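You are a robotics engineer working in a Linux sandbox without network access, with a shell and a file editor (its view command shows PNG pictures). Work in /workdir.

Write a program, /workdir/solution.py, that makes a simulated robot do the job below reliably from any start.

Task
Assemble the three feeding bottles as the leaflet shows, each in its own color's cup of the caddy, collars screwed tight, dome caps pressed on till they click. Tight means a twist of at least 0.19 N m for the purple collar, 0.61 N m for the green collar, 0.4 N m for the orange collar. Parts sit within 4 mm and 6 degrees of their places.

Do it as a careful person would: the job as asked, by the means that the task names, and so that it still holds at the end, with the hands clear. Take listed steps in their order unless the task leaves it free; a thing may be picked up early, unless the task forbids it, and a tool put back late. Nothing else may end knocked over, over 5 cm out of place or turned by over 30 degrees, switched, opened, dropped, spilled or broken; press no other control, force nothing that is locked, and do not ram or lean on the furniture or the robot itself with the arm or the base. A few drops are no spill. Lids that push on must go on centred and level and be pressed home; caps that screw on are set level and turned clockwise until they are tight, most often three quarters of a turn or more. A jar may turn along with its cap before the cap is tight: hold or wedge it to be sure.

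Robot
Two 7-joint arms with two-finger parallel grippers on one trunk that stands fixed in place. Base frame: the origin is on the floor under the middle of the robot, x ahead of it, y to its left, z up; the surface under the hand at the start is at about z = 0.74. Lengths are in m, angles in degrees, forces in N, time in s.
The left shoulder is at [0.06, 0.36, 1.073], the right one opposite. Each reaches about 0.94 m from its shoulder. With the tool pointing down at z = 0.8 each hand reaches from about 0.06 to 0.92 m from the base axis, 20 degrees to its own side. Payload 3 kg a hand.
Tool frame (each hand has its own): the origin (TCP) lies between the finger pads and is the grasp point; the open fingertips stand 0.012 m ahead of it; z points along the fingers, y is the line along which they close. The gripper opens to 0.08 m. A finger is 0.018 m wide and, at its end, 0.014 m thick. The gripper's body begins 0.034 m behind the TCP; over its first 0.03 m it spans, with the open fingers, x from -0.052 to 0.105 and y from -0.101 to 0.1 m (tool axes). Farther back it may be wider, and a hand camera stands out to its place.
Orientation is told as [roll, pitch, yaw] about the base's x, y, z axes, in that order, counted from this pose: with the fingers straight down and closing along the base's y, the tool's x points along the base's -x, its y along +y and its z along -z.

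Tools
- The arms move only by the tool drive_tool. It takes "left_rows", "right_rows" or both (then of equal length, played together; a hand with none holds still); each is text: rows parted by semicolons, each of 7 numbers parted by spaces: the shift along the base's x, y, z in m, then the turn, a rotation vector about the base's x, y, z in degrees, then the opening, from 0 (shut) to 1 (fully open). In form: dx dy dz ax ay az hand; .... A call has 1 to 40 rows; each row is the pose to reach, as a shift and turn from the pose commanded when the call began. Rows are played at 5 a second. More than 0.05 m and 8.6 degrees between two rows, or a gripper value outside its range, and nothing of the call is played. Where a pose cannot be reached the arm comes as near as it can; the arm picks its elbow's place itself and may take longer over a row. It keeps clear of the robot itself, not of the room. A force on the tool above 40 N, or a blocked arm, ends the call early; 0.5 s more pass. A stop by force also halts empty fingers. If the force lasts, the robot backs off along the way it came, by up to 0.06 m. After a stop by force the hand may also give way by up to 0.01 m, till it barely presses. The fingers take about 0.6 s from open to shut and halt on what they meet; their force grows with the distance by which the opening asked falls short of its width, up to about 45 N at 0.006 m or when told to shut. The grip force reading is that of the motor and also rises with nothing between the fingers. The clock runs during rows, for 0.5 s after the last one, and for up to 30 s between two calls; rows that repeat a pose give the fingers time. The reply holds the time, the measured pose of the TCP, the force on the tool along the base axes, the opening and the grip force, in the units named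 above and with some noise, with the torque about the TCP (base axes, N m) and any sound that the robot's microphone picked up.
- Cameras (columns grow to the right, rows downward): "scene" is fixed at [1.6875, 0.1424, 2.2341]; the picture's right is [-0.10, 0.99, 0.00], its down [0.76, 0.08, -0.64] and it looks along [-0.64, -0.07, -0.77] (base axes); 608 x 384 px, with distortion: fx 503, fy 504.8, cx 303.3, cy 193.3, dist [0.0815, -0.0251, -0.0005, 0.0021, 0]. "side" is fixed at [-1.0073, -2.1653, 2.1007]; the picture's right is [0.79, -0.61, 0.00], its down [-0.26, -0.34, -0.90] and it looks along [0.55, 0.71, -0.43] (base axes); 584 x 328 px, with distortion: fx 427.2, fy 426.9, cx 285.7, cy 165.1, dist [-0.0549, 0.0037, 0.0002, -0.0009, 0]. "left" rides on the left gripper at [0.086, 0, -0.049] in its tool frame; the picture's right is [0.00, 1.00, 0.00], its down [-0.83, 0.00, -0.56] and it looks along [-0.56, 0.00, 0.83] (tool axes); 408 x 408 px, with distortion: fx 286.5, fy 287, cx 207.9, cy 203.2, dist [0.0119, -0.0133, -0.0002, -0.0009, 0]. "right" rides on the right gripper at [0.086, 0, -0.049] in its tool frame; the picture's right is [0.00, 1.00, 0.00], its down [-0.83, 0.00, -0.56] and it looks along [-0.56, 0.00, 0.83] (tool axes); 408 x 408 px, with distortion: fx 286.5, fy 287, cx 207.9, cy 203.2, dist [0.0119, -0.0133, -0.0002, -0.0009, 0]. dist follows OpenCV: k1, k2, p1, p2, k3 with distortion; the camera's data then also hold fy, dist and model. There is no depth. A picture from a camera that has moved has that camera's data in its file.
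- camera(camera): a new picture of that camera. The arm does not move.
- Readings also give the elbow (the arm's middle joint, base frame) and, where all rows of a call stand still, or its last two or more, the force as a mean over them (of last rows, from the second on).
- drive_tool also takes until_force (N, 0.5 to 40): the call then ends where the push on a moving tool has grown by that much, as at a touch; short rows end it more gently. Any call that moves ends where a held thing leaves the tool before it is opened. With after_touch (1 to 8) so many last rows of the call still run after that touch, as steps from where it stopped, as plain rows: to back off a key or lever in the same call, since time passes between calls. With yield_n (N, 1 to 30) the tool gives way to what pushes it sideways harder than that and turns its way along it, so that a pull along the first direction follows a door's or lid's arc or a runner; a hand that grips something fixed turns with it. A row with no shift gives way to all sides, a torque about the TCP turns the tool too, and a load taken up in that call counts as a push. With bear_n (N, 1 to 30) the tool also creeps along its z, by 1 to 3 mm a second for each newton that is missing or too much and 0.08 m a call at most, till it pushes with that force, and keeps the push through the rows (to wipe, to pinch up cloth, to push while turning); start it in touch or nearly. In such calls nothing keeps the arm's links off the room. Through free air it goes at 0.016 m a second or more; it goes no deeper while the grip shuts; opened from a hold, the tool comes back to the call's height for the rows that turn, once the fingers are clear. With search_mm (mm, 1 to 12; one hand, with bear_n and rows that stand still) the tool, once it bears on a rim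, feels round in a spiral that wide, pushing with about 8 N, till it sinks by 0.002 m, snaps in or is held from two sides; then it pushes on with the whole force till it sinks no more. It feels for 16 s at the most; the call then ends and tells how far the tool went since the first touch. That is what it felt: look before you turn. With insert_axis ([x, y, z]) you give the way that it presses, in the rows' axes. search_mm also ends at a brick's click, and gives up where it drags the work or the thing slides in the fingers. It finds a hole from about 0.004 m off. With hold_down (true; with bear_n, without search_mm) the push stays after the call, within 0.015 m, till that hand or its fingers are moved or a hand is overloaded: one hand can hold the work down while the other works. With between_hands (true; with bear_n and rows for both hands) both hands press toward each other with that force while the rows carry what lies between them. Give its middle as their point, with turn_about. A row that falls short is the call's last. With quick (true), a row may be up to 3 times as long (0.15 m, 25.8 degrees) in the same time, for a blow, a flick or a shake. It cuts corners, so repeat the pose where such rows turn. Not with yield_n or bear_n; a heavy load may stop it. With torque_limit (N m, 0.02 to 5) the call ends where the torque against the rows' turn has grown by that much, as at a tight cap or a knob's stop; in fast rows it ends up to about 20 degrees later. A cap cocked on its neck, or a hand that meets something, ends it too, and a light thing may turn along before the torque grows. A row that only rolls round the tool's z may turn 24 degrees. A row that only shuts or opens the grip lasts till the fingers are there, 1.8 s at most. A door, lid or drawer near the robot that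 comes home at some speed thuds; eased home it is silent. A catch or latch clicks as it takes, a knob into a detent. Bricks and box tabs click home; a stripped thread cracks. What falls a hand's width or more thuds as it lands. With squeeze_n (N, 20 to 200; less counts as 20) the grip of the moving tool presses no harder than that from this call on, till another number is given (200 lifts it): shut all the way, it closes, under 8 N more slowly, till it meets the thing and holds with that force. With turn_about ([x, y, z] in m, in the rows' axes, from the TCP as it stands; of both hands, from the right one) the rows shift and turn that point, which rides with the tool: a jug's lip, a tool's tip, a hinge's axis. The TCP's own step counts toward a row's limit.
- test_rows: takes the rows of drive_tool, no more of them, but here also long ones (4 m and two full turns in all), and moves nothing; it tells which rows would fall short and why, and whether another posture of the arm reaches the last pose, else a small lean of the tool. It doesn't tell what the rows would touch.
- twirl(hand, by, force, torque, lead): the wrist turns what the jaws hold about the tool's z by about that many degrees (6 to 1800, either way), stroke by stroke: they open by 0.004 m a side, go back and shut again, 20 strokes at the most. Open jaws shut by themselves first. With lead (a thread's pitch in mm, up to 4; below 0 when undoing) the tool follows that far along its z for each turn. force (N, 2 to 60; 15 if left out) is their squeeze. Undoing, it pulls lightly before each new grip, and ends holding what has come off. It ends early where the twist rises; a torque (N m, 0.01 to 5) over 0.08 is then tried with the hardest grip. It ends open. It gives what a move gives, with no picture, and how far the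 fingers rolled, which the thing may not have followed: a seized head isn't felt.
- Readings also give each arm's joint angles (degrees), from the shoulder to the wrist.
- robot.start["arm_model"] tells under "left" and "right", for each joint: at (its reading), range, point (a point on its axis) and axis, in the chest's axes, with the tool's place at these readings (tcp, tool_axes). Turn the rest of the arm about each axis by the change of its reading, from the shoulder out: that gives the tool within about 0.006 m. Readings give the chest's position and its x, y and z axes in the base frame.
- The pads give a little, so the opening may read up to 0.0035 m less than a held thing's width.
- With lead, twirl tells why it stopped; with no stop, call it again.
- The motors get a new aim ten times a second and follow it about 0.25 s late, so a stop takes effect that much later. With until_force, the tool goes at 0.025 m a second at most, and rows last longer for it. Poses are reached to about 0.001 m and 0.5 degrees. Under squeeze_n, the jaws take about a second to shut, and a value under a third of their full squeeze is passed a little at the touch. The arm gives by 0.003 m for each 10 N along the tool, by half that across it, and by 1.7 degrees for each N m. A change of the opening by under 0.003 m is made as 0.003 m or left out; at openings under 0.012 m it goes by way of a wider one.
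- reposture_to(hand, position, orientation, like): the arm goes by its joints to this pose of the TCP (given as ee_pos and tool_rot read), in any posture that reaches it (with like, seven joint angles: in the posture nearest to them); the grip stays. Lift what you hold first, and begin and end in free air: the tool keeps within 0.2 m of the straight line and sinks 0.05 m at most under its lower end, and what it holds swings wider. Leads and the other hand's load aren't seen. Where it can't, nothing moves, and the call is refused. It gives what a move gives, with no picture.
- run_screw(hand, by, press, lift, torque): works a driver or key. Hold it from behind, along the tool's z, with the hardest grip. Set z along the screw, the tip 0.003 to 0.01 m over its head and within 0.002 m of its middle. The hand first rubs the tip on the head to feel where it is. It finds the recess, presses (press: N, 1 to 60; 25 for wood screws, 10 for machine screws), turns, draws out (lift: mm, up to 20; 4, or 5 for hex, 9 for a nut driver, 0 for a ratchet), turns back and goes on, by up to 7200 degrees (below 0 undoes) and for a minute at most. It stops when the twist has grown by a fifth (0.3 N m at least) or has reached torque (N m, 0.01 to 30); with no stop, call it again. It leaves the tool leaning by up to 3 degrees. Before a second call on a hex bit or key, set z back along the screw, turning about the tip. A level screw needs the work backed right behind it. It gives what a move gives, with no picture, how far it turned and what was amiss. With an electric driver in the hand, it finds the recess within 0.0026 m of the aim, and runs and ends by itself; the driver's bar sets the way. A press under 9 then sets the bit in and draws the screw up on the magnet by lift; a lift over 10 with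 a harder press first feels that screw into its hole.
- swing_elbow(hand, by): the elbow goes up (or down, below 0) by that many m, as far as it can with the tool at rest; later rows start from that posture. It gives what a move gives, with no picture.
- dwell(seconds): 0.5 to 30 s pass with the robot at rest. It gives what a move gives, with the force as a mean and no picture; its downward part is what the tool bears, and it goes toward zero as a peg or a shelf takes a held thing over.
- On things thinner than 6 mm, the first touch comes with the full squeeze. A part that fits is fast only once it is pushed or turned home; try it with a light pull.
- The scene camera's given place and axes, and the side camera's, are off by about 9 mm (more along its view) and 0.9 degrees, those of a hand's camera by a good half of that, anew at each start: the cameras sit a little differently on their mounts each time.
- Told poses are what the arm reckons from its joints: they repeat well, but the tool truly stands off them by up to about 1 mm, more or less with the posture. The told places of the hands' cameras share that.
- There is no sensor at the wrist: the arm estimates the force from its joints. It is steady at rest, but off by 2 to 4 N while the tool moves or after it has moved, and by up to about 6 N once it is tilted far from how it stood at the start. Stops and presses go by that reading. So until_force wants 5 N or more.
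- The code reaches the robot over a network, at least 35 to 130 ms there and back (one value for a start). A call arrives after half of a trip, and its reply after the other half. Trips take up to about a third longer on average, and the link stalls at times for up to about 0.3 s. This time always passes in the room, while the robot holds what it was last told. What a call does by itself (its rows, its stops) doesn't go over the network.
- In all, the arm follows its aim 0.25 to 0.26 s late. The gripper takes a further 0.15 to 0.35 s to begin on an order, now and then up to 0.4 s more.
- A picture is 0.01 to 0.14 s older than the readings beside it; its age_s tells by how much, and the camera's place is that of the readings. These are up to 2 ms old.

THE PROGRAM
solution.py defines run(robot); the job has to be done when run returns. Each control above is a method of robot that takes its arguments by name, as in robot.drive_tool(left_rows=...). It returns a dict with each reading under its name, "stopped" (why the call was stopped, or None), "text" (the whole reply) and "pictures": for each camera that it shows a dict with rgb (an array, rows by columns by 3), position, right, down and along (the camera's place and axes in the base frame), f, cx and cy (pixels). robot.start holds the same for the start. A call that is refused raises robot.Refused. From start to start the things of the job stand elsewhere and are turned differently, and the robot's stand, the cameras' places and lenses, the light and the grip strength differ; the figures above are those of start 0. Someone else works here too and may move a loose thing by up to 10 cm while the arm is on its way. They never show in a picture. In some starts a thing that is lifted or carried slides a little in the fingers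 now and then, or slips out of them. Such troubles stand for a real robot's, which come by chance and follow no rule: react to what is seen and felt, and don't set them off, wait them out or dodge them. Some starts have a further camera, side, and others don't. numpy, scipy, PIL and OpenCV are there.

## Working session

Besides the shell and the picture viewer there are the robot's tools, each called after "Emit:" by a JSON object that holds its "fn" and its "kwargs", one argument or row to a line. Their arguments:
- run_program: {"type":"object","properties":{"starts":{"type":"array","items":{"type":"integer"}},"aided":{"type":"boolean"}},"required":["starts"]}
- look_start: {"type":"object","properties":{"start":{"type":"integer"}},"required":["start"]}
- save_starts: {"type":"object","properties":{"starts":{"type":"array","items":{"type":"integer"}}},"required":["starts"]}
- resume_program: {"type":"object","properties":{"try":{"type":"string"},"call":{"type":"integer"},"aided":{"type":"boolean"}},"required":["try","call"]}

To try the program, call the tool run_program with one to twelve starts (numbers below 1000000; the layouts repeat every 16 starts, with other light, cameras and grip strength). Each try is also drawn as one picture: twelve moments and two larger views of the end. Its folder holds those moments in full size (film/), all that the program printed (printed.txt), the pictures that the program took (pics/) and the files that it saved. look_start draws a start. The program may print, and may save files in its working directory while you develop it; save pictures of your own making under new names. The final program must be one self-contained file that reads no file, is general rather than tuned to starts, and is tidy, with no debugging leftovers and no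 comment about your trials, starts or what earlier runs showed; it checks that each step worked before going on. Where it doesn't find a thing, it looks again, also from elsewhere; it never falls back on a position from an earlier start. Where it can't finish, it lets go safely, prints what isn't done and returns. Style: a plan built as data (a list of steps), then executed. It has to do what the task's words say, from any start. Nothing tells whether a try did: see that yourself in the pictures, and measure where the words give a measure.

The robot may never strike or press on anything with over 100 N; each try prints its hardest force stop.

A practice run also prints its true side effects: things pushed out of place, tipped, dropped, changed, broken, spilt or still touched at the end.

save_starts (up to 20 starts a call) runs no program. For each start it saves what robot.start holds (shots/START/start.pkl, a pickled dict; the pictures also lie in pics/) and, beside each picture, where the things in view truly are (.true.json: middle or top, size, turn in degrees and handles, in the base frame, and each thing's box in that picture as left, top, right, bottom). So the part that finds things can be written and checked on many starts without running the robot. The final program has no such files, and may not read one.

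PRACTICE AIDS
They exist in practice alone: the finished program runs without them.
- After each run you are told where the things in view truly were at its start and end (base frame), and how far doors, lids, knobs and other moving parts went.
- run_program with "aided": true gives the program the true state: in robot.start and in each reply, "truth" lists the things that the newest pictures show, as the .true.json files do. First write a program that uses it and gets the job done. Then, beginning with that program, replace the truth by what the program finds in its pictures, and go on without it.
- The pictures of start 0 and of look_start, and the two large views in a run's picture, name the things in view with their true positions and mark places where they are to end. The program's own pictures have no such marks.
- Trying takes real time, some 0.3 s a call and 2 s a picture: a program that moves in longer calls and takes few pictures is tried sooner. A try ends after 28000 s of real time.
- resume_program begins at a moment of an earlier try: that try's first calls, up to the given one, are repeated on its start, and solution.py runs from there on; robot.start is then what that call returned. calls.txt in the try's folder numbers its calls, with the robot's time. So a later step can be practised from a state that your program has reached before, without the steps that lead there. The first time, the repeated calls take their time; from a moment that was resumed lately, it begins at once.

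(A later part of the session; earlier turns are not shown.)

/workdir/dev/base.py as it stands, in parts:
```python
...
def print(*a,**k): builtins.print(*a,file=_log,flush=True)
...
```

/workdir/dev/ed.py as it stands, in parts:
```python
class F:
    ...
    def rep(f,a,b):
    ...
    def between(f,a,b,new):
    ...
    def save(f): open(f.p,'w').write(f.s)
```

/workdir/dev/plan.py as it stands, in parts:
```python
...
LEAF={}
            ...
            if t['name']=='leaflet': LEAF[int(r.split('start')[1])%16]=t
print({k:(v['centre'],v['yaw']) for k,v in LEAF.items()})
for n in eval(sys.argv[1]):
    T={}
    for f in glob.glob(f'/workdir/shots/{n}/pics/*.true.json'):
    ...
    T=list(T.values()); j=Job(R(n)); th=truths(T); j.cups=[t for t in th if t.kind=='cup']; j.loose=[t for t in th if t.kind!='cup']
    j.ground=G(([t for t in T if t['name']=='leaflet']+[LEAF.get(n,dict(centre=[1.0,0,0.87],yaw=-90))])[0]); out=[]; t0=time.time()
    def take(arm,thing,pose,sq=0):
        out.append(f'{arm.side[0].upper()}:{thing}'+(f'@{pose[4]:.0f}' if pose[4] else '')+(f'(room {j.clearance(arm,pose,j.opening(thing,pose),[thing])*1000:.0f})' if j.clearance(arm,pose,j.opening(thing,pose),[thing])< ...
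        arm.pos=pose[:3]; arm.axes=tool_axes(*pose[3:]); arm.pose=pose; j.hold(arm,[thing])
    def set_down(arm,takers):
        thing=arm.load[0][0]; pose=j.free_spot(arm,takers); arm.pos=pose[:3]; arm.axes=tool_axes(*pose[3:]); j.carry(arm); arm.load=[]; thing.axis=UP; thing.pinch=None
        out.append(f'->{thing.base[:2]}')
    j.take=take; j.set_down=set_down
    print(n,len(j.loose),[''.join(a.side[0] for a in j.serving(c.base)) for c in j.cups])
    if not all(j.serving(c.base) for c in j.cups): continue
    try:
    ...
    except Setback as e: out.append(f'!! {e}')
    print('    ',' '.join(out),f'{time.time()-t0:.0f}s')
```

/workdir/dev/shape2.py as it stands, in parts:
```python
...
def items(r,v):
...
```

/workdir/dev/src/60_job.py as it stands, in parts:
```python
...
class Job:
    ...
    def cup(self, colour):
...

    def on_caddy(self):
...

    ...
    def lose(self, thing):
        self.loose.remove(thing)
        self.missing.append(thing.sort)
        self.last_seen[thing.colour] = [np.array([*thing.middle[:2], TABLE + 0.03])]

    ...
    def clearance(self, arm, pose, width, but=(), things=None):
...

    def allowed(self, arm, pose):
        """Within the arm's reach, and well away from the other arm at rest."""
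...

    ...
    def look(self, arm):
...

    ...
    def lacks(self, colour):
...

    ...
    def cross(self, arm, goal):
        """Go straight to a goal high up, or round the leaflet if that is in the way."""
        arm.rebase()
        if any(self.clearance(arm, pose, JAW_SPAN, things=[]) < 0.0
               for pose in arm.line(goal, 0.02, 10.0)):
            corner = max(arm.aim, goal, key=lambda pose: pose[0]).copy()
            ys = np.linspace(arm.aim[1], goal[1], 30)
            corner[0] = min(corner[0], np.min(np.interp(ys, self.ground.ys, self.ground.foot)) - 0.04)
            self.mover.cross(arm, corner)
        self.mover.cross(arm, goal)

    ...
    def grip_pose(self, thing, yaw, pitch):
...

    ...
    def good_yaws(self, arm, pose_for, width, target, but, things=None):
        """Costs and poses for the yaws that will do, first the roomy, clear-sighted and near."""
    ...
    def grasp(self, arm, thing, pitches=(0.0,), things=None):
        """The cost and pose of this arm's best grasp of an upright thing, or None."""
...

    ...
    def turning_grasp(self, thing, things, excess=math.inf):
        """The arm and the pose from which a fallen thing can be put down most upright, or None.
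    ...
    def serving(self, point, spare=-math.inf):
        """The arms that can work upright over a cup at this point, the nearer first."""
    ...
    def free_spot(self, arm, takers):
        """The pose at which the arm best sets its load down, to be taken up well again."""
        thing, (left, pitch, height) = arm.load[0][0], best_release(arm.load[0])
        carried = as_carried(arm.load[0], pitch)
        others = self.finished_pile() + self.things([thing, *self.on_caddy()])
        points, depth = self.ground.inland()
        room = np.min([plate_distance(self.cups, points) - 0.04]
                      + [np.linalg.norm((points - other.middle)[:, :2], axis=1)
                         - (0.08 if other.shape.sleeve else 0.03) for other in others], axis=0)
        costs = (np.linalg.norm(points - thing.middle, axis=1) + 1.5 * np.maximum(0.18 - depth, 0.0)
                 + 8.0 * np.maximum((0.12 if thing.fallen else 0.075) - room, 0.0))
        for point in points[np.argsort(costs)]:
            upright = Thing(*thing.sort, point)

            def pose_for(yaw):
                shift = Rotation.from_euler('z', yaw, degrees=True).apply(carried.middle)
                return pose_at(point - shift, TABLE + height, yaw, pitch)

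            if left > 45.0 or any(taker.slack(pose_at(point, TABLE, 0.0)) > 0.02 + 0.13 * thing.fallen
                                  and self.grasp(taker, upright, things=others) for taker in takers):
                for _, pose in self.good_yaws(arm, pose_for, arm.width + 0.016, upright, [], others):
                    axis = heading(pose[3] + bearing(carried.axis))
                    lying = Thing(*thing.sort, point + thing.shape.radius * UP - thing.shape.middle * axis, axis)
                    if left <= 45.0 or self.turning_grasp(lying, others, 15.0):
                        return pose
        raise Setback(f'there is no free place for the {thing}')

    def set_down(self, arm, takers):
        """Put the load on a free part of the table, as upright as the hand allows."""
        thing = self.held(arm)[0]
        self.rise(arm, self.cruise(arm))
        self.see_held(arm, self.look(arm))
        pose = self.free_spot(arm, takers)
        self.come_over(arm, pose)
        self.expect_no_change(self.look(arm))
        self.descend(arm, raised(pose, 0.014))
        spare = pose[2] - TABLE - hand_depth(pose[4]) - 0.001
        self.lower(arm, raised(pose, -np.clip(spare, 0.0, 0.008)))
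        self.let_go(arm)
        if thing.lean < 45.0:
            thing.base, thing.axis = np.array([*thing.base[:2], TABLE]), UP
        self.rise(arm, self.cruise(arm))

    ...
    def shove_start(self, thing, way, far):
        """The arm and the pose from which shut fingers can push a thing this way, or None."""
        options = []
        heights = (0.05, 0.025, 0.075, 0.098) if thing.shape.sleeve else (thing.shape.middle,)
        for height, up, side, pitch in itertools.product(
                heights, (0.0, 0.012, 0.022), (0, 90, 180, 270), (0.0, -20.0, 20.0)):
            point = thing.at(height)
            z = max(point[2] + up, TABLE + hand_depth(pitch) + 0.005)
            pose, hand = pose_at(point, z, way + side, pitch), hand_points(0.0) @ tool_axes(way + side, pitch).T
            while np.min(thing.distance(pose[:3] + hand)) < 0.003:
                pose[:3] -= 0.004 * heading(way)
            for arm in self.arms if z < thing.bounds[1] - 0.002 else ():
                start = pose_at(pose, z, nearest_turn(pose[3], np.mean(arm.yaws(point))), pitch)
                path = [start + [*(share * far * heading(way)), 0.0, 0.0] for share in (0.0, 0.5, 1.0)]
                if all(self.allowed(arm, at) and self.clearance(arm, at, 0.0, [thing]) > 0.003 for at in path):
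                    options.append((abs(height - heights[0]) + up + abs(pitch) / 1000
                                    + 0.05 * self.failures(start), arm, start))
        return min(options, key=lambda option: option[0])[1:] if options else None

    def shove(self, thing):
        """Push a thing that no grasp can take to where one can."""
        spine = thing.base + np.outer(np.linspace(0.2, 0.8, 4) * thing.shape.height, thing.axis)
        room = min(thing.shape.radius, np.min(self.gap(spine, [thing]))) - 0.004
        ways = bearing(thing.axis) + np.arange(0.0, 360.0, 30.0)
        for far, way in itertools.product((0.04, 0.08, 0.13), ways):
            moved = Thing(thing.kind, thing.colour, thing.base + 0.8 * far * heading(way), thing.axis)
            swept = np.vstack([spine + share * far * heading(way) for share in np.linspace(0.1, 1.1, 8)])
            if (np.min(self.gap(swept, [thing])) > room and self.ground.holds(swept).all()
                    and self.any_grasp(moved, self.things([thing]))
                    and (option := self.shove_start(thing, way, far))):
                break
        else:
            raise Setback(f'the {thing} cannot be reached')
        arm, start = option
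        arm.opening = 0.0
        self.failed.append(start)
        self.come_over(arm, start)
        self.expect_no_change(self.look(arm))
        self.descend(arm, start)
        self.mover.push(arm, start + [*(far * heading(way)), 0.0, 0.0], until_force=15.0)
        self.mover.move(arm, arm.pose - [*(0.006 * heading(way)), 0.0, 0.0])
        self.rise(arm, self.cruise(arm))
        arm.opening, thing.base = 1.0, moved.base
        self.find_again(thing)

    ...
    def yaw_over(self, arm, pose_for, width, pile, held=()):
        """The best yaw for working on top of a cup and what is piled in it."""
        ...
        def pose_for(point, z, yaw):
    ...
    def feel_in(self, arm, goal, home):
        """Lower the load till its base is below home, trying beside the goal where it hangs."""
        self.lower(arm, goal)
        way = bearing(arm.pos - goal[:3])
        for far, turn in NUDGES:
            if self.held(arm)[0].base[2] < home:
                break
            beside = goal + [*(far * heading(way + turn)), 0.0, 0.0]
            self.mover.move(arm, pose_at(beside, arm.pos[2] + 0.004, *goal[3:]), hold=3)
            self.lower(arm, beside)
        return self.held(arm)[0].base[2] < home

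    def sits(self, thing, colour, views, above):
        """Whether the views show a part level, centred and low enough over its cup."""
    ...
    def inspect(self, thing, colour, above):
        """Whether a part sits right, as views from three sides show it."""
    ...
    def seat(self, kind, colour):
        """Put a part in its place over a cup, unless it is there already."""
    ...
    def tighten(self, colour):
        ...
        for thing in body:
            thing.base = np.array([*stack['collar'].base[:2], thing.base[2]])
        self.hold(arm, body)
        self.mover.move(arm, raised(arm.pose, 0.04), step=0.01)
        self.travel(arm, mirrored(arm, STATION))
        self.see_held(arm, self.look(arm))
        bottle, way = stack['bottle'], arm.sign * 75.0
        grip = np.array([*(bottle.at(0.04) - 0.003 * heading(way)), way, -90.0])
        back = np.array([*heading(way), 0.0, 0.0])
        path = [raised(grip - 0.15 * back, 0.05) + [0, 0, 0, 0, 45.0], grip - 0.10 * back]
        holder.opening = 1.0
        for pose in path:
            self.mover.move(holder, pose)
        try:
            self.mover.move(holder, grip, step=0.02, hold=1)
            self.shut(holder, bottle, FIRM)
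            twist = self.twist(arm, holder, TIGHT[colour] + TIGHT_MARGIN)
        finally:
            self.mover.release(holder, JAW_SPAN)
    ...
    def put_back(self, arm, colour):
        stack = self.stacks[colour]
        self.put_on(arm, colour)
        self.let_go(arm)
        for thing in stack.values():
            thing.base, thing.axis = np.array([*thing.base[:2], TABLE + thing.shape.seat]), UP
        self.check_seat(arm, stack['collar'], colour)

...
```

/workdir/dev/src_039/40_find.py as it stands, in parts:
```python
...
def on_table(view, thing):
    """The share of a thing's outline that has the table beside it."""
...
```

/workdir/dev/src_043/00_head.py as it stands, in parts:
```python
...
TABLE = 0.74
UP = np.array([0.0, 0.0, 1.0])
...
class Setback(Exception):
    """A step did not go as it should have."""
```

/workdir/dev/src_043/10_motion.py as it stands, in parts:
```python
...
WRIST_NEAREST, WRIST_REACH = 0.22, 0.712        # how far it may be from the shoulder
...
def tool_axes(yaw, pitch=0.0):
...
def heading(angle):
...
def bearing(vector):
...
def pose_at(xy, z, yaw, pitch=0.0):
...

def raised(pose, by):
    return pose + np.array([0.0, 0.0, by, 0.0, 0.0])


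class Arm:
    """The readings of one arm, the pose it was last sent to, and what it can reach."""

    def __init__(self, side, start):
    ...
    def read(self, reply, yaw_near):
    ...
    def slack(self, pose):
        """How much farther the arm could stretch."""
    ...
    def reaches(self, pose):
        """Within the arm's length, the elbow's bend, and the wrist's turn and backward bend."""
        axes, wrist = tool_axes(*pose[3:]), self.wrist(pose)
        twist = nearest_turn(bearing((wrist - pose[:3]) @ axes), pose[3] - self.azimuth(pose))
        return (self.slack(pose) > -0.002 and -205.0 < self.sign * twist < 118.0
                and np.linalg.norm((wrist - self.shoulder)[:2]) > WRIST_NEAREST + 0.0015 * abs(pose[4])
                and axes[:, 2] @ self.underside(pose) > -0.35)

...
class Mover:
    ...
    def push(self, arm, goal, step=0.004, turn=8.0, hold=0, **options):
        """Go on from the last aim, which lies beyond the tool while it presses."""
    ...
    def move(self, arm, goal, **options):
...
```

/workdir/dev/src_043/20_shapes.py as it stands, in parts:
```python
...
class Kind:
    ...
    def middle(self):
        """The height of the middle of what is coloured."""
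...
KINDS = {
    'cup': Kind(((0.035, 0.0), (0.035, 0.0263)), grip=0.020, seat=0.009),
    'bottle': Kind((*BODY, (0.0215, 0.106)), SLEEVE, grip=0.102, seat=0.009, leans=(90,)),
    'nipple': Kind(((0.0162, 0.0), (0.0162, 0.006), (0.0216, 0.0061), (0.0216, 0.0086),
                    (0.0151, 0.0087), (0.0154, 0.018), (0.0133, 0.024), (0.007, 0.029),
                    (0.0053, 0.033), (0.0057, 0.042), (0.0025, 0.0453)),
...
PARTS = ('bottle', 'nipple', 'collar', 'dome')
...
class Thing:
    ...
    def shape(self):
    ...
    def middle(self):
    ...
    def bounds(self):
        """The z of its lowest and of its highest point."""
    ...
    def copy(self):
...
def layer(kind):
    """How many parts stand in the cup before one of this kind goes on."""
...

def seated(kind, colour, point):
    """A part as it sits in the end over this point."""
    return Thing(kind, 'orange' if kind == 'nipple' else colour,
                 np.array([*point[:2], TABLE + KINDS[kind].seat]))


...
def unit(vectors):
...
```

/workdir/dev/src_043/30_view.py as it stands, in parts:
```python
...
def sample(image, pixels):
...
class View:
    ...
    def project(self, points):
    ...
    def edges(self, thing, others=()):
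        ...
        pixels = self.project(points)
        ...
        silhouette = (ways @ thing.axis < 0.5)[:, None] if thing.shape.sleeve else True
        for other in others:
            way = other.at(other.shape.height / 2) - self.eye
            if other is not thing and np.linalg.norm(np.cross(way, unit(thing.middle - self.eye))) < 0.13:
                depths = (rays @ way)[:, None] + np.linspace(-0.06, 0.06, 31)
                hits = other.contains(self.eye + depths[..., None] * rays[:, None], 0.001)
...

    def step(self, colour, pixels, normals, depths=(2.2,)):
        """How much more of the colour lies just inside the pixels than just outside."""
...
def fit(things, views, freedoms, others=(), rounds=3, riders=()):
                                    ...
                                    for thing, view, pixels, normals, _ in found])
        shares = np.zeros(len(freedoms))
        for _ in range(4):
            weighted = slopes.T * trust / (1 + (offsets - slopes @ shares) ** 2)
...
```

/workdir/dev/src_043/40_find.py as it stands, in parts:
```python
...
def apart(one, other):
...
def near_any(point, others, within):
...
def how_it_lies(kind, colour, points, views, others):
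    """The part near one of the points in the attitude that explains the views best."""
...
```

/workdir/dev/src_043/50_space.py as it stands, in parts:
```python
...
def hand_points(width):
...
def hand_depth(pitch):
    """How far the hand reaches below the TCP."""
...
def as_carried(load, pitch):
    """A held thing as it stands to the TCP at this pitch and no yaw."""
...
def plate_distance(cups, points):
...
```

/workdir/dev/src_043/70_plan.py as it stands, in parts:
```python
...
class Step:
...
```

```bash
cd /workdir/dev; python - <<'E'
s=open('plan.py').read()
s=s.replace("print({k:(v['centre'],v['yaw']) for k,v in LEAF.items()})\n","")
s=s.replace("for n in eval(sys.argv[1]):\n","for N in eval(sys.argv[1]):\n    n=N%16; rng=np.random.default_rng(N)\n")
s=s.replace("; out=[]; t0=time.time()\n","""; out=[]; t0=time.time()
    B=[t.base for t in j.loose]
    for t,k in zip(j.loose,rng.permutation(len(B))): t.base=B[k]+[*rng.uniform(-0.008,0.008,2),0]
    if n==2:
        for c in j.cups: c.base=c.base-[0.04,0,0]
        j.loose=[t if plate_distance(j.cups,t.base)>0.035 else (setattr(t,'base',t.base-[0.04,0,0]) or t) for t in j.loose]
    def shove(thing): raise Setback(f'shove {thing} {thing.base[:2]}')
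    j.shove=shove
""")
s=s.replace("    print(n,len(j.loose),[''.join(a.side[0] for a in j.serving(c.base)) for c in j.cups])\n","")
s=s.replace("    print('    ',' '.join(out),f'{time.time()-t0:.0f}s')","    print(N,n,' '.join(out) if out and '!!' in out[-1] else f'ok {len(out)}',flush=True)")
open('plan2.py','w').write(s)
E
(python plan2.py "range(0,48)" > p1.txt 2>&1 &) ; python plan2.py "range(48,96)" > p2.txt 2>&1; sleep 20; cat p1.txt p2.txt | grep -c ok; cat p1.txt p2.txt | grep -v " ok" | cut -c1-260
```

```text
90
```

```bash
cd /workdir/dev; sleep 25; cat p1.txt p2.txt | grep -c ok; cat p1.txt p2.txt | grep -v " ok" | cut -c1-260; cat p1.txt p2.txt | awk '{print $4}' | sort -n | uniq -c | tr '\n' ';'; awk 'length>100' src/*.py | wc -l; awk 'length>110' src/*.py | wc -l
```

```text
90
      9 0;      2 1;     44 3;     24 6;      6 9;      4 12;      1 15;38
3
```

```bash
cd /workdir/dev; awk 'length>100 {print FILENAME":"FNR": "$0}' src/*.py | sed 's/src\///'
```

```text
10_motion.py:104:                 and np.linalg.norm((wrist - self.shoulder)[:2]) > WRIST_NEAREST + 0.0015 * abs(pose[4])
20_shapes.py:192:                 thing.base[2] += TABLE + (thing.shape.seat if kind == 'cup' else 0.0) - thing.bounds[0]
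30_view.py:107:             if other is not thing and np.linalg.norm(np.cross(way, unit(thing.middle - self.eye))) < 0.13:
30_view.py:110:                 blends = silhouette if other.colour == thing.colour and not other.shape.sleeve else False
30_view.py:155:             thing.base, thing.axis = self.pivot + turn @ (thing.base - self.pivot), turn @ thing.axis
30_view.py:190:         match = sum(view.step(thing.colour, pixels[::2] + np.einsum('nik,gk->gni', speeds[::2], grid),
30_view.py:205:             shares = np.linalg.solve(weighted @ slopes + 4 * np.eye(len(shares)), weighted @ offsets)
40_find.py:75:     scores = sorted((copy.score for copy in seen), reverse=True)[:max(2, math.ceil(0.7 * len(seen)))]
40_find.py:112:         behind = points + (points - view.eye) * (points[:, 2:] - TABLE) / (view.eye[2] - points[:, 2:])
40_find.py:162:         inner, outer = (view.project(middles + (radii[:, None] + by) * across) for by in (-0.003, 0.003))
40_find.py:163:         change = [sample(view.rgb[..., k], inner) - sample(view.rgb[..., k], outer) for k in range(3)]
50_space.py:123:         covered = sum(np.pad(self.top, ((0, 14), (0, 0)))[k:k + len(self.xs)] for k in range(14)) == 0
60_job.py:55:         return [thing for thing in self.on_caddy() + self.loose + self.strangers if thing not in but]
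60_job.py:66:             self.stacks[colour].update((part, seated(part, colour, thing.base)) for part in PARTS[:3])
60_job.py:125:                   if near_any(point, view.tool[:1], 0.22) and not near_any(point, self.surprises, 0.03)]
60_job.py:127:         self.strangers += [Thing('bottle', 'green', np.array([*point[:2], TABLE])) for point in points]
60_job.py:249:                  if layer(kind) == len(self.stacks[cup.colour]) and near_any(point, [cup.middle], 0.08)]
60_job.py:256:                 found += [how_it_lies(kind, colour, starts, views, known) for kind in self.lacks(colour)]
60_job.py:333:         hang = max(max(0.02, hand_depth(turn), *(-as_carried(load, turn).bounds[0] for load in arm.load))
60_job.py:368:             corner[0] = min(corner[0], np.min(np.interp(ys, self.ground.ys, self.ground.foot)) - 0.04)
60_job.py:417:         return sum(np.all(np.abs(pose - other) < [0.02, 0.02, 0.02, 25.0, 6.0]) for other in self.failed)
60_job.py:441:                    for cost, pose in self.good_yaws(arm, lambda yaw: self.grip_pose(thing, yaw, pitch),
60_job.py:568:             if left > 45.0 or any(taker.slack(pose_at(point, TABLE, 0.0)) > 0.02 + 0.13 * thing.fallen
60_job.py:569:                                   and self.grasp(taker, upright, things=others) for taker in takers):
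60_job.py:570:                 for _, pose in self.good_yaws(arm, pose_for, arm.width + 0.016, upright, [], others):
60_job.py:572:                     lying = Thing(*thing.sort, point + thing.shape.radius * UP - thing.shape.middle * axis, axis)
60_job.py:596:         for other in sorted(self.loose if hemmed_in else [thing], key=lambda other: apart(other, thing)):
60_job.py:614:             pose, hand = pose_at(point, z, way + side, pitch), hand_points(0.0) @ tool_axes(way + side, pitch).T
60_job.py:619:                 path = [start + [*(share * far * heading(way)), 0.0, 0.0] for share in (0.0, 0.5, 1.0)]
60_job.py:620:                 if all(self.allowed(arm, at) and self.clearance(arm, at, 0.0, [thing]) > 0.003 for at in path):
60_job.py:631:             moved = Thing(thing.kind, thing.colour, thing.base + 0.8 * far * heading(way), thing.axis)
60_job.py:632:             swept = np.vstack([spine + share * far * heading(way) for share in np.linspace(0.1, 1.1, 8)])
60_job.py:706:         yaw = self.yaw_over(arm, lambda yaw: pose_for(cup.base, rest, yaw), arm.width + 0.016, pile, held)
60_job.py:757:         if not (self.sits(thing, colour, [self.look(arm)], above) or self.inspect(thing, colour, above)):
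60_job.py:845:             stop = self.mover.push(arm, pose_at(arm.aim, arm.aim[2] - lead / 2, low), turn=15.0, hold=1)
60_job.py:977:                 cost = (far > 0.05) + 0.1 * len(blocking) + far + abs(turn) / 500 - 6.0 * min(slack, 0.02)
70_plan.py:19:     plan = [Step('cameras aligned', ('align_cameras',)), Step('caddy within reach', ('bring_caddy',))]
70_plan.py:21:         plan += [Step(f'room round the {colour} cup', ('make_room', colour)), seat('bottle', colour)]
```

```bash
cd /workdir/dev; cat > e.py <<'E'
from ed import F
f=F('src/10_motion.py')
f.rep('''        return (self.slack(pose) > -0.002 and -205.0 < self.sign * twist < 118.0
                and np.linalg.norm((wrist - self.shoulder)[:2]) > WRIST_NEAREST + 0.0015 * abs(pose[4])
''','''        nearest = WRIST_NEAREST + 0.0015 * abs(pose[4])
        return (self.slack(pose) > -0.002 and -205.0 < self.sign * twist < 118.0
                and np.linalg.norm((wrist - self.shoulder)[:2]) > nearest
''')
f.rep('''def raised(pose, by):
    return pose + np.array([0.0, 0.0, by, 0.0, 0.0])
''','''def raised(pose, by):
    return pose + np.array([0.0, 0.0, by, 0.0, 0.0])


def advanced(pose, by, way):
    return pose + np.array([*(by * heading(way)), 0.0, 0.0])
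''')
f.save()
f=F('src/20_shapes.py')
f.rep('''                thing.base[2] += TABLE + (thing.shape.seat if kind == 'cup' else 0.0) - thing.bounds[0]
''','''                thing.base[2] += TABLE + thing.shape.seat * (kind == 'cup') - thing.bounds[0]
''')
f.save()
f=F('src/30_view.py')
f.rep('''        for other in others:
            way = other.at(other.shape.height / 2) - self.eye
            if other is not thing and np.linalg.norm(np.cross(way, unit(thing.middle - self.eye))) < 0.13:
''','''        toward = unit(thing.middle - self.eye)
        for other in others:
            way = other.at(other.shape.height / 2) - self.eye
            if other is not thing and np.linalg.norm(np.cross(way, toward)) < 0.13:
''')
f.rep("blends = silhouette if other.colour == thing.colour and not other.shape.sleeve else False","blends = silhouette & (other.colour == thing.colour and not other.shape.sleeve)")
f.rep('''            thing.base, thing.axis = self.pivot + turn @ (thing.base - self.pivot), turn @ thing.axis
''','''            thing.base = self.pivot + turn @ (thing.base - self.pivot)
            thing.axis = turn @ thing.axis
''')
f.rep('''        match = sum(view.step(thing.colour, pixels[::2] + np.einsum('nik,gk->gni', speeds[::2], grid),
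                              normals[::2]).sum(axis=1)
                    for thing, view, pixels, normals, speeds in found)
''','''        match = np.zeros(len(grid))
        for thing, view, pixels, normals, speeds in found:
            moved = pixels[::2] + np.einsum('nik,gk->gni', speeds[::2], grid)
            match += view.step(thing.colour, moved, normals[::2]).sum(axis=1)
''')
f.rep('''        shares = np.zeros(len(freedoms))
''','''        shares, damping = np.zeros(len(freedoms)), 4 * np.eye(len(freedoms))
''')
f.rep("weighted @ slopes + 4 * np.eye(len(shares)),","weighted @ slopes + damping,")
f.save()
f=F('src/40_find.py')
f.rep('''    scores = sorted((copy.score for copy in seen), reverse=True)[:max(2, math.ceil(0.7 * len(seen)))]
''','''    counted = max(2, math.ceil(0.7 * len(seen)))
    scores = sorted((copy.score for copy in seen), reverse=True)[:counted]
''')
f.rep('''        behind = points + (points - view.eye) * (points[:, 2:] - TABLE) / (view.eye[2] - points[:, 2:])
''','''        rays = points - view.eye
        behind = view.eye + rays * (TABLE - view.eye[2]) / rays[:, 2:]
''')
f.rep('''        inner, outer = (view.project(middles + (radii[:, None] + by) * across) for by in (-0.003, 0.003))
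        change = [sample(view.rgb[..., k], inner) - sample(view.rgb[..., k], outer) for k in range(3)]
''','''        inner, outer = (view.project(middles + (radii[:, None] + by) * across)
                        for by in (-0.003, 0.003))
        change = [sample(channel, inner) - sample(channel, outer)
                  for channel in np.moveaxis(view.rgb, -1, 0)]
''')
f.save()
f=F('src/50_space.py')
f.rep('''        covered = sum(np.pad(self.top, ((0, 14), (0, 0)))[k:k + len(self.xs)] for k in range(14)) == 0
''','''        padded = np.pad(self.top, ((0, 14), (0, 0)))
        covered = sum(padded[k:k + len(self.xs)] for k in range(14)) == 0
''')
f.save()
f=F('src/60_job.py')
f.rep('''        return [thing for thing in self.on_caddy() + self.loose + self.strangers if thing not in but]
''','''        known = self.on_caddy() + self.loose + self.strangers
        return [thing for thing in known if thing not in but]
''')
f.rep('''            self.stacks[colour].update((part, seated(part, colour, thing.base)) for part in PARTS[:3])
''','''            for kind in PARTS[:3]:
                self.stacks[colour][kind] = seated(kind, colour, thing.base)
''')
f.rep('''                  if near_any(point, view.tool[:1], 0.22) and not near_any(point, self.surprises, 0.03)]
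        self.surprises += points
        self.strangers += [Thing('bottle', 'green', np.array([*point[:2], TABLE])) for point in points]
''','''                  if near_any(point, view.tool[:1], 0.22)
                  and not near_any(point, self.surprises, 0.03)]
        self.surprises += points
        self.strangers += [Thing('bottle', 'green', on_table(point)) for point in points]
''')
f.rep("[np.array([*thing.middle[:2], TABLE + 0.03])]","[on_table(thing.middle, 0.03)]")
f.rep("thing.base, thing.axis = np.array([*thing.base[:2], TABLE]), UP","thing.base, thing.axis = on_table(thing.base), UP")
f.rep("thing.base, thing.axis = np.array([*thing.base[:2], TABLE + thing.shape.seat]), UP","thing.base, thing.axis = on_table(thing.base, thing.shape.seat), UP")
f.rep('''                 if layer(kind) == len(self.stacks[cup.colour]) and near_any(point, [cup.middle], 0.08)]
''','''                 if layer(kind) == len(self.stacks[cup.colour])
                 and near_any(point, [cup.middle], 0.08)]
''')
f.rep('''                found += [how_it_lies(kind, colour, starts, views, known) for kind in self.lacks(colour)]
''','''                found += [how_it_lies(kind, colour, starts, views, known)
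                          for kind in self.lacks(colour)]
''')
f.rep('''        hang = max(max(0.02, hand_depth(turn), *(-as_carried(load, turn).bounds[0] for load in arm.load))
                   for turn in np.linspace(arm.pose[4], pitch, 5))
''','''        turns = np.linspace(arm.pose[4], pitch, 5)
        hang = max(0.02, *(hand_depth(turn) for turn in turns),
                   *(-as_carried(load, turn).bounds[0] for load in arm.load for turn in turns))
''')
f.rep('''            ys = np.linspace(arm.aim[1], goal[1], 30)
            corner[0] = min(corner[0], np.min(np.interp(ys, self.ground.ys, self.ground.foot)) - 0.04)
''','''            feet = np.interp(np.linspace(arm.aim[1], goal[1], 30), self.ground.ys, self.ground.foot)
            corner[0] = min(corner[0], feet.min() - 0.04)
''')
f.rep('''        return sum(np.all(np.abs(pose - other) < [0.02, 0.02, 0.02, 25.0, 6.0]) for other in self.failed)
''','''        alike = [0.02, 0.02, 0.02, 25.0, 6.0]
        return sum(np.all(np.abs(pose - other) < alike) for other in self.failed)
''')
f.rep('''                   for cost, pose in self.good_yaws(arm, lambda yaw: self.grip_pose(thing, yaw, pitch),
                                                    width, thing, [thing], things)]
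''','''                   for cost, pose in self.good_yaws(
                       arm, lambda yaw: self.grip_pose(thing, yaw, pitch), width, thing,
                       [thing], things)]
''')
f.between('''            if left > 45.0 or any(taker.slack(''','''        raise Setback(f'there is no free place''','''            if left <= 45.0 and not any(
                    taker.slack(pose_at(point, TABLE, 0.0)) > 0.02 + 0.13 * thing.fallen
                    and self.grasp(taker, upright, things=others) for taker in takers):
                continue
            for _, pose in self.good_yaws(arm, pose_for, arm.width + 0.016, upright, [], others):
                axis = heading(pose[3] + bearing(carried.axis))
                base = on_table(point, thing.shape.radius) - thing.shape.middle * axis
                if left <= 45.0 or self.turning_grasp(Thing(*thing.sort, base, axis), others, 15.0):
                    return pose
''')
f.rep('''        for other in sorted(self.loose if hemmed_in else [thing], key=lambda other: apart(other, thing)):
''','''        movable = self.loose if hemmed_in else [thing]
        for other in sorted(movable, key=lambda other: apart(other, thing)):
''')
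f.rep('''            pose, hand = pose_at(point, z, way + side, pitch), hand_points(0.0) @ tool_axes(way + side, pitch).T
''','''            pose = pose_at(point, z, way + side, pitch)
            hand = hand_points(0.0) @ tool_axes(*pose[3:]).T
''')
f.rep("                pose[:3] -= 0.004 * heading(way)\n","                pose = advanced(pose, -0.004, way)\n")
f.rep('''                path = [start + [*(share * far * heading(way)), 0.0, 0.0] for share in (0.0, 0.5, 1.0)]
                if all(self.allowed(arm, at) and self.clearance(arm, at, 0.0, [thing]) > 0.003 for at in path):
''','''                path = [advanced(start, share * far, way) for share in (0.0, 0.5, 1.0)]
                if all(self.allowed(arm, at) and self.clearance(arm, at, 0.0, [thing]) > 0.003
                       for at in path):
''')
f.rep('''            moved = Thing(thing.kind, thing.colour, thing.base + 0.8 * far * heading(way), thing.axis)
            swept = np.vstack([spine + share * far * heading(way) for share in np.linspace(0.1, 1.1, 8)])
''','''            moved = Thing(*thing.sort, thing.base + 0.8 * far * heading(way), thing.axis)
            swept = np.vstack([spine + by * heading(way) for by in far * np.linspace(0.1, 1.1, 8)])
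''')
f.rep("self.mover.push(arm, start + [*(far * heading(way)), 0.0, 0.0], until_force=15.0)","self.mover.push(arm, advanced(start, far, way), until_force=15.0)")
f.rep("self.mover.move(arm, arm.pose - [*(0.006 * heading(way)), 0.0, 0.0])","self.mover.move(arm, advanced(arm.pose, -0.006, way))")
f.rep("beside = goal + [*(far * heading(way + turn)), 0.0, 0.0]","beside = advanced(goal, far, way + turn)")
f.rep('''        back = np.array([*heading(way), 0.0, 0.0])
        path = [raised(grip - 0.15 * back, 0.05) + [0, 0, 0, 0, 45.0], grip - 0.10 * back]
''','''        path = [advanced(grip, -0.15, way) + [0.0, 0.0, 0.05, 0.0, 45.0], advanced(grip, -0.10, way)]
''')
f.rep("[0.0, 0.0, 0.05, 0.0, 45.0], advanced","[0, 0, 0.05, 0, 45.0], advanced")
f.rep('''        yaw = self.yaw_over(arm, lambda yaw: pose_for(cup.base, rest, yaw), arm.width + 0.016, pile, held)
''','''        yaw = self.yaw_over(arm, lambda yaw: pose_for(cup.base, rest, yaw), arm.width + 0.016,
                            pile, held)
''')
f.rep('''        if not (self.sits(thing, colour, [self.look(arm)], above) or self.inspect(thing, colour, above)):
''','''        if not (self.sits(thing, colour, [self.look(arm)], above)
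                or self.inspect(thing, colour, above)):
''')
f.rep('''            stop = self.mover.push(arm, pose_at(arm.aim, arm.aim[2] - lead / 2, low), turn=15.0, hold=1)
''','''            turned = pose_at(arm.aim, arm.aim[2] - lead / 2, low)
            stop = self.mover.push(arm, turned, turn=15.0, hold=1)
''')
f.rep('''                cost = (far > 0.05) + 0.1 * len(blocking) + far + abs(turn) / 500 - 6.0 * min(slack, 0.02)
''','''                cost = ((far > 0.05) + 0.1 * len(blocking) + far + abs(turn) / 500
                        - 6.0 * min(slack, 0.02))
''')
f.save()
f=F('src/20_shapes.py')
f.rep('''def seated(kind, colour, point):
    """A part as it sits in the end over this point."""
    return Thing(kind, 'orange' if kind == 'nipple' else colour,
                 np.array([*point[:2], TABLE + KINDS[kind].seat]))
''','''def on_table(point, height=0.0):
    return np.array([*point[:2], TABLE + height])


def seated(kind, colour, point):
    """A part as it sits in the end over this point."""
    return Thing(kind, 'orange' if kind == 'nipple' else colour, on_table(point, KINDS[kind].seat))
''')
f.save()
f=F('src/70_plan.py')
f.rep("('align_cameras',)), Step('caddy","('align_cameras',)),\n            Step('caddy")
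f.rep("('make_room', colour)), seat('bottle'","('make_room', colour)),\n                 seat('bottle'")
f.save()
E
python e.py; awk 'length>100 {print FILENAME":"FNR": "$0}' src/*.py; ./mk.sh; python t8.py '042_start20[01]' | cut -c1-150 | grep -v rival; python plan.py "[8,12,13]" | tail -6
python - <<'E'
import ast,re
src=''.join(open(f'/workdir/dev/src/{n}').read() for n in sorted(__import__('os').listdir('/workdir/dev/src')) if n.endswith('.py'))
t=ast.parse(src); names=[n.name for n in ast.walk(t) if isinstance(n,(ast.FunctionDef,ast.ClassDef))]+[x.id for n in t.body if isinstance(n,ast.Assign) for g in n.targets for x in ast.walk(g) if isinstance(x,ast.Name)]
print([n for n in names if len(re.findall(r'\b'+n+r'\b',src))<2])
E
```

```text
2261 ../solution.py
Not done: everything. (2 setbacks)
042_start200 bad [] [] foot 1.00 smin 0.70 margin 0.14 off [('green bottle', 0.23, 0.48), ('green bottle', 0.21, 0.48)]
042_start201 bad [] [] foot 0.98 smin 0.65 margin 0.00 off [('green bottle', 0.29, 0.98), ('green bottle', 0.2, 0.65)]
8 12 ['r', 'rl', 'rl']
     L:nipple@-12 ->[0.82 0.32] L:nipple L:purple dome ->[0.56 0.22] R:purple dome 4s
12 12 ['rl', 'rl', 'rl']
     R:green dome@12 ->[ 0.48 -0.34] R:green dome 4s
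13 12 ['rl', 'rl', 'r']
     ROOM R:nipple ->[0.54 0.08] L:orange bottle ->[0.62 0.16] R:orange bottle 5s
['__str__']
```

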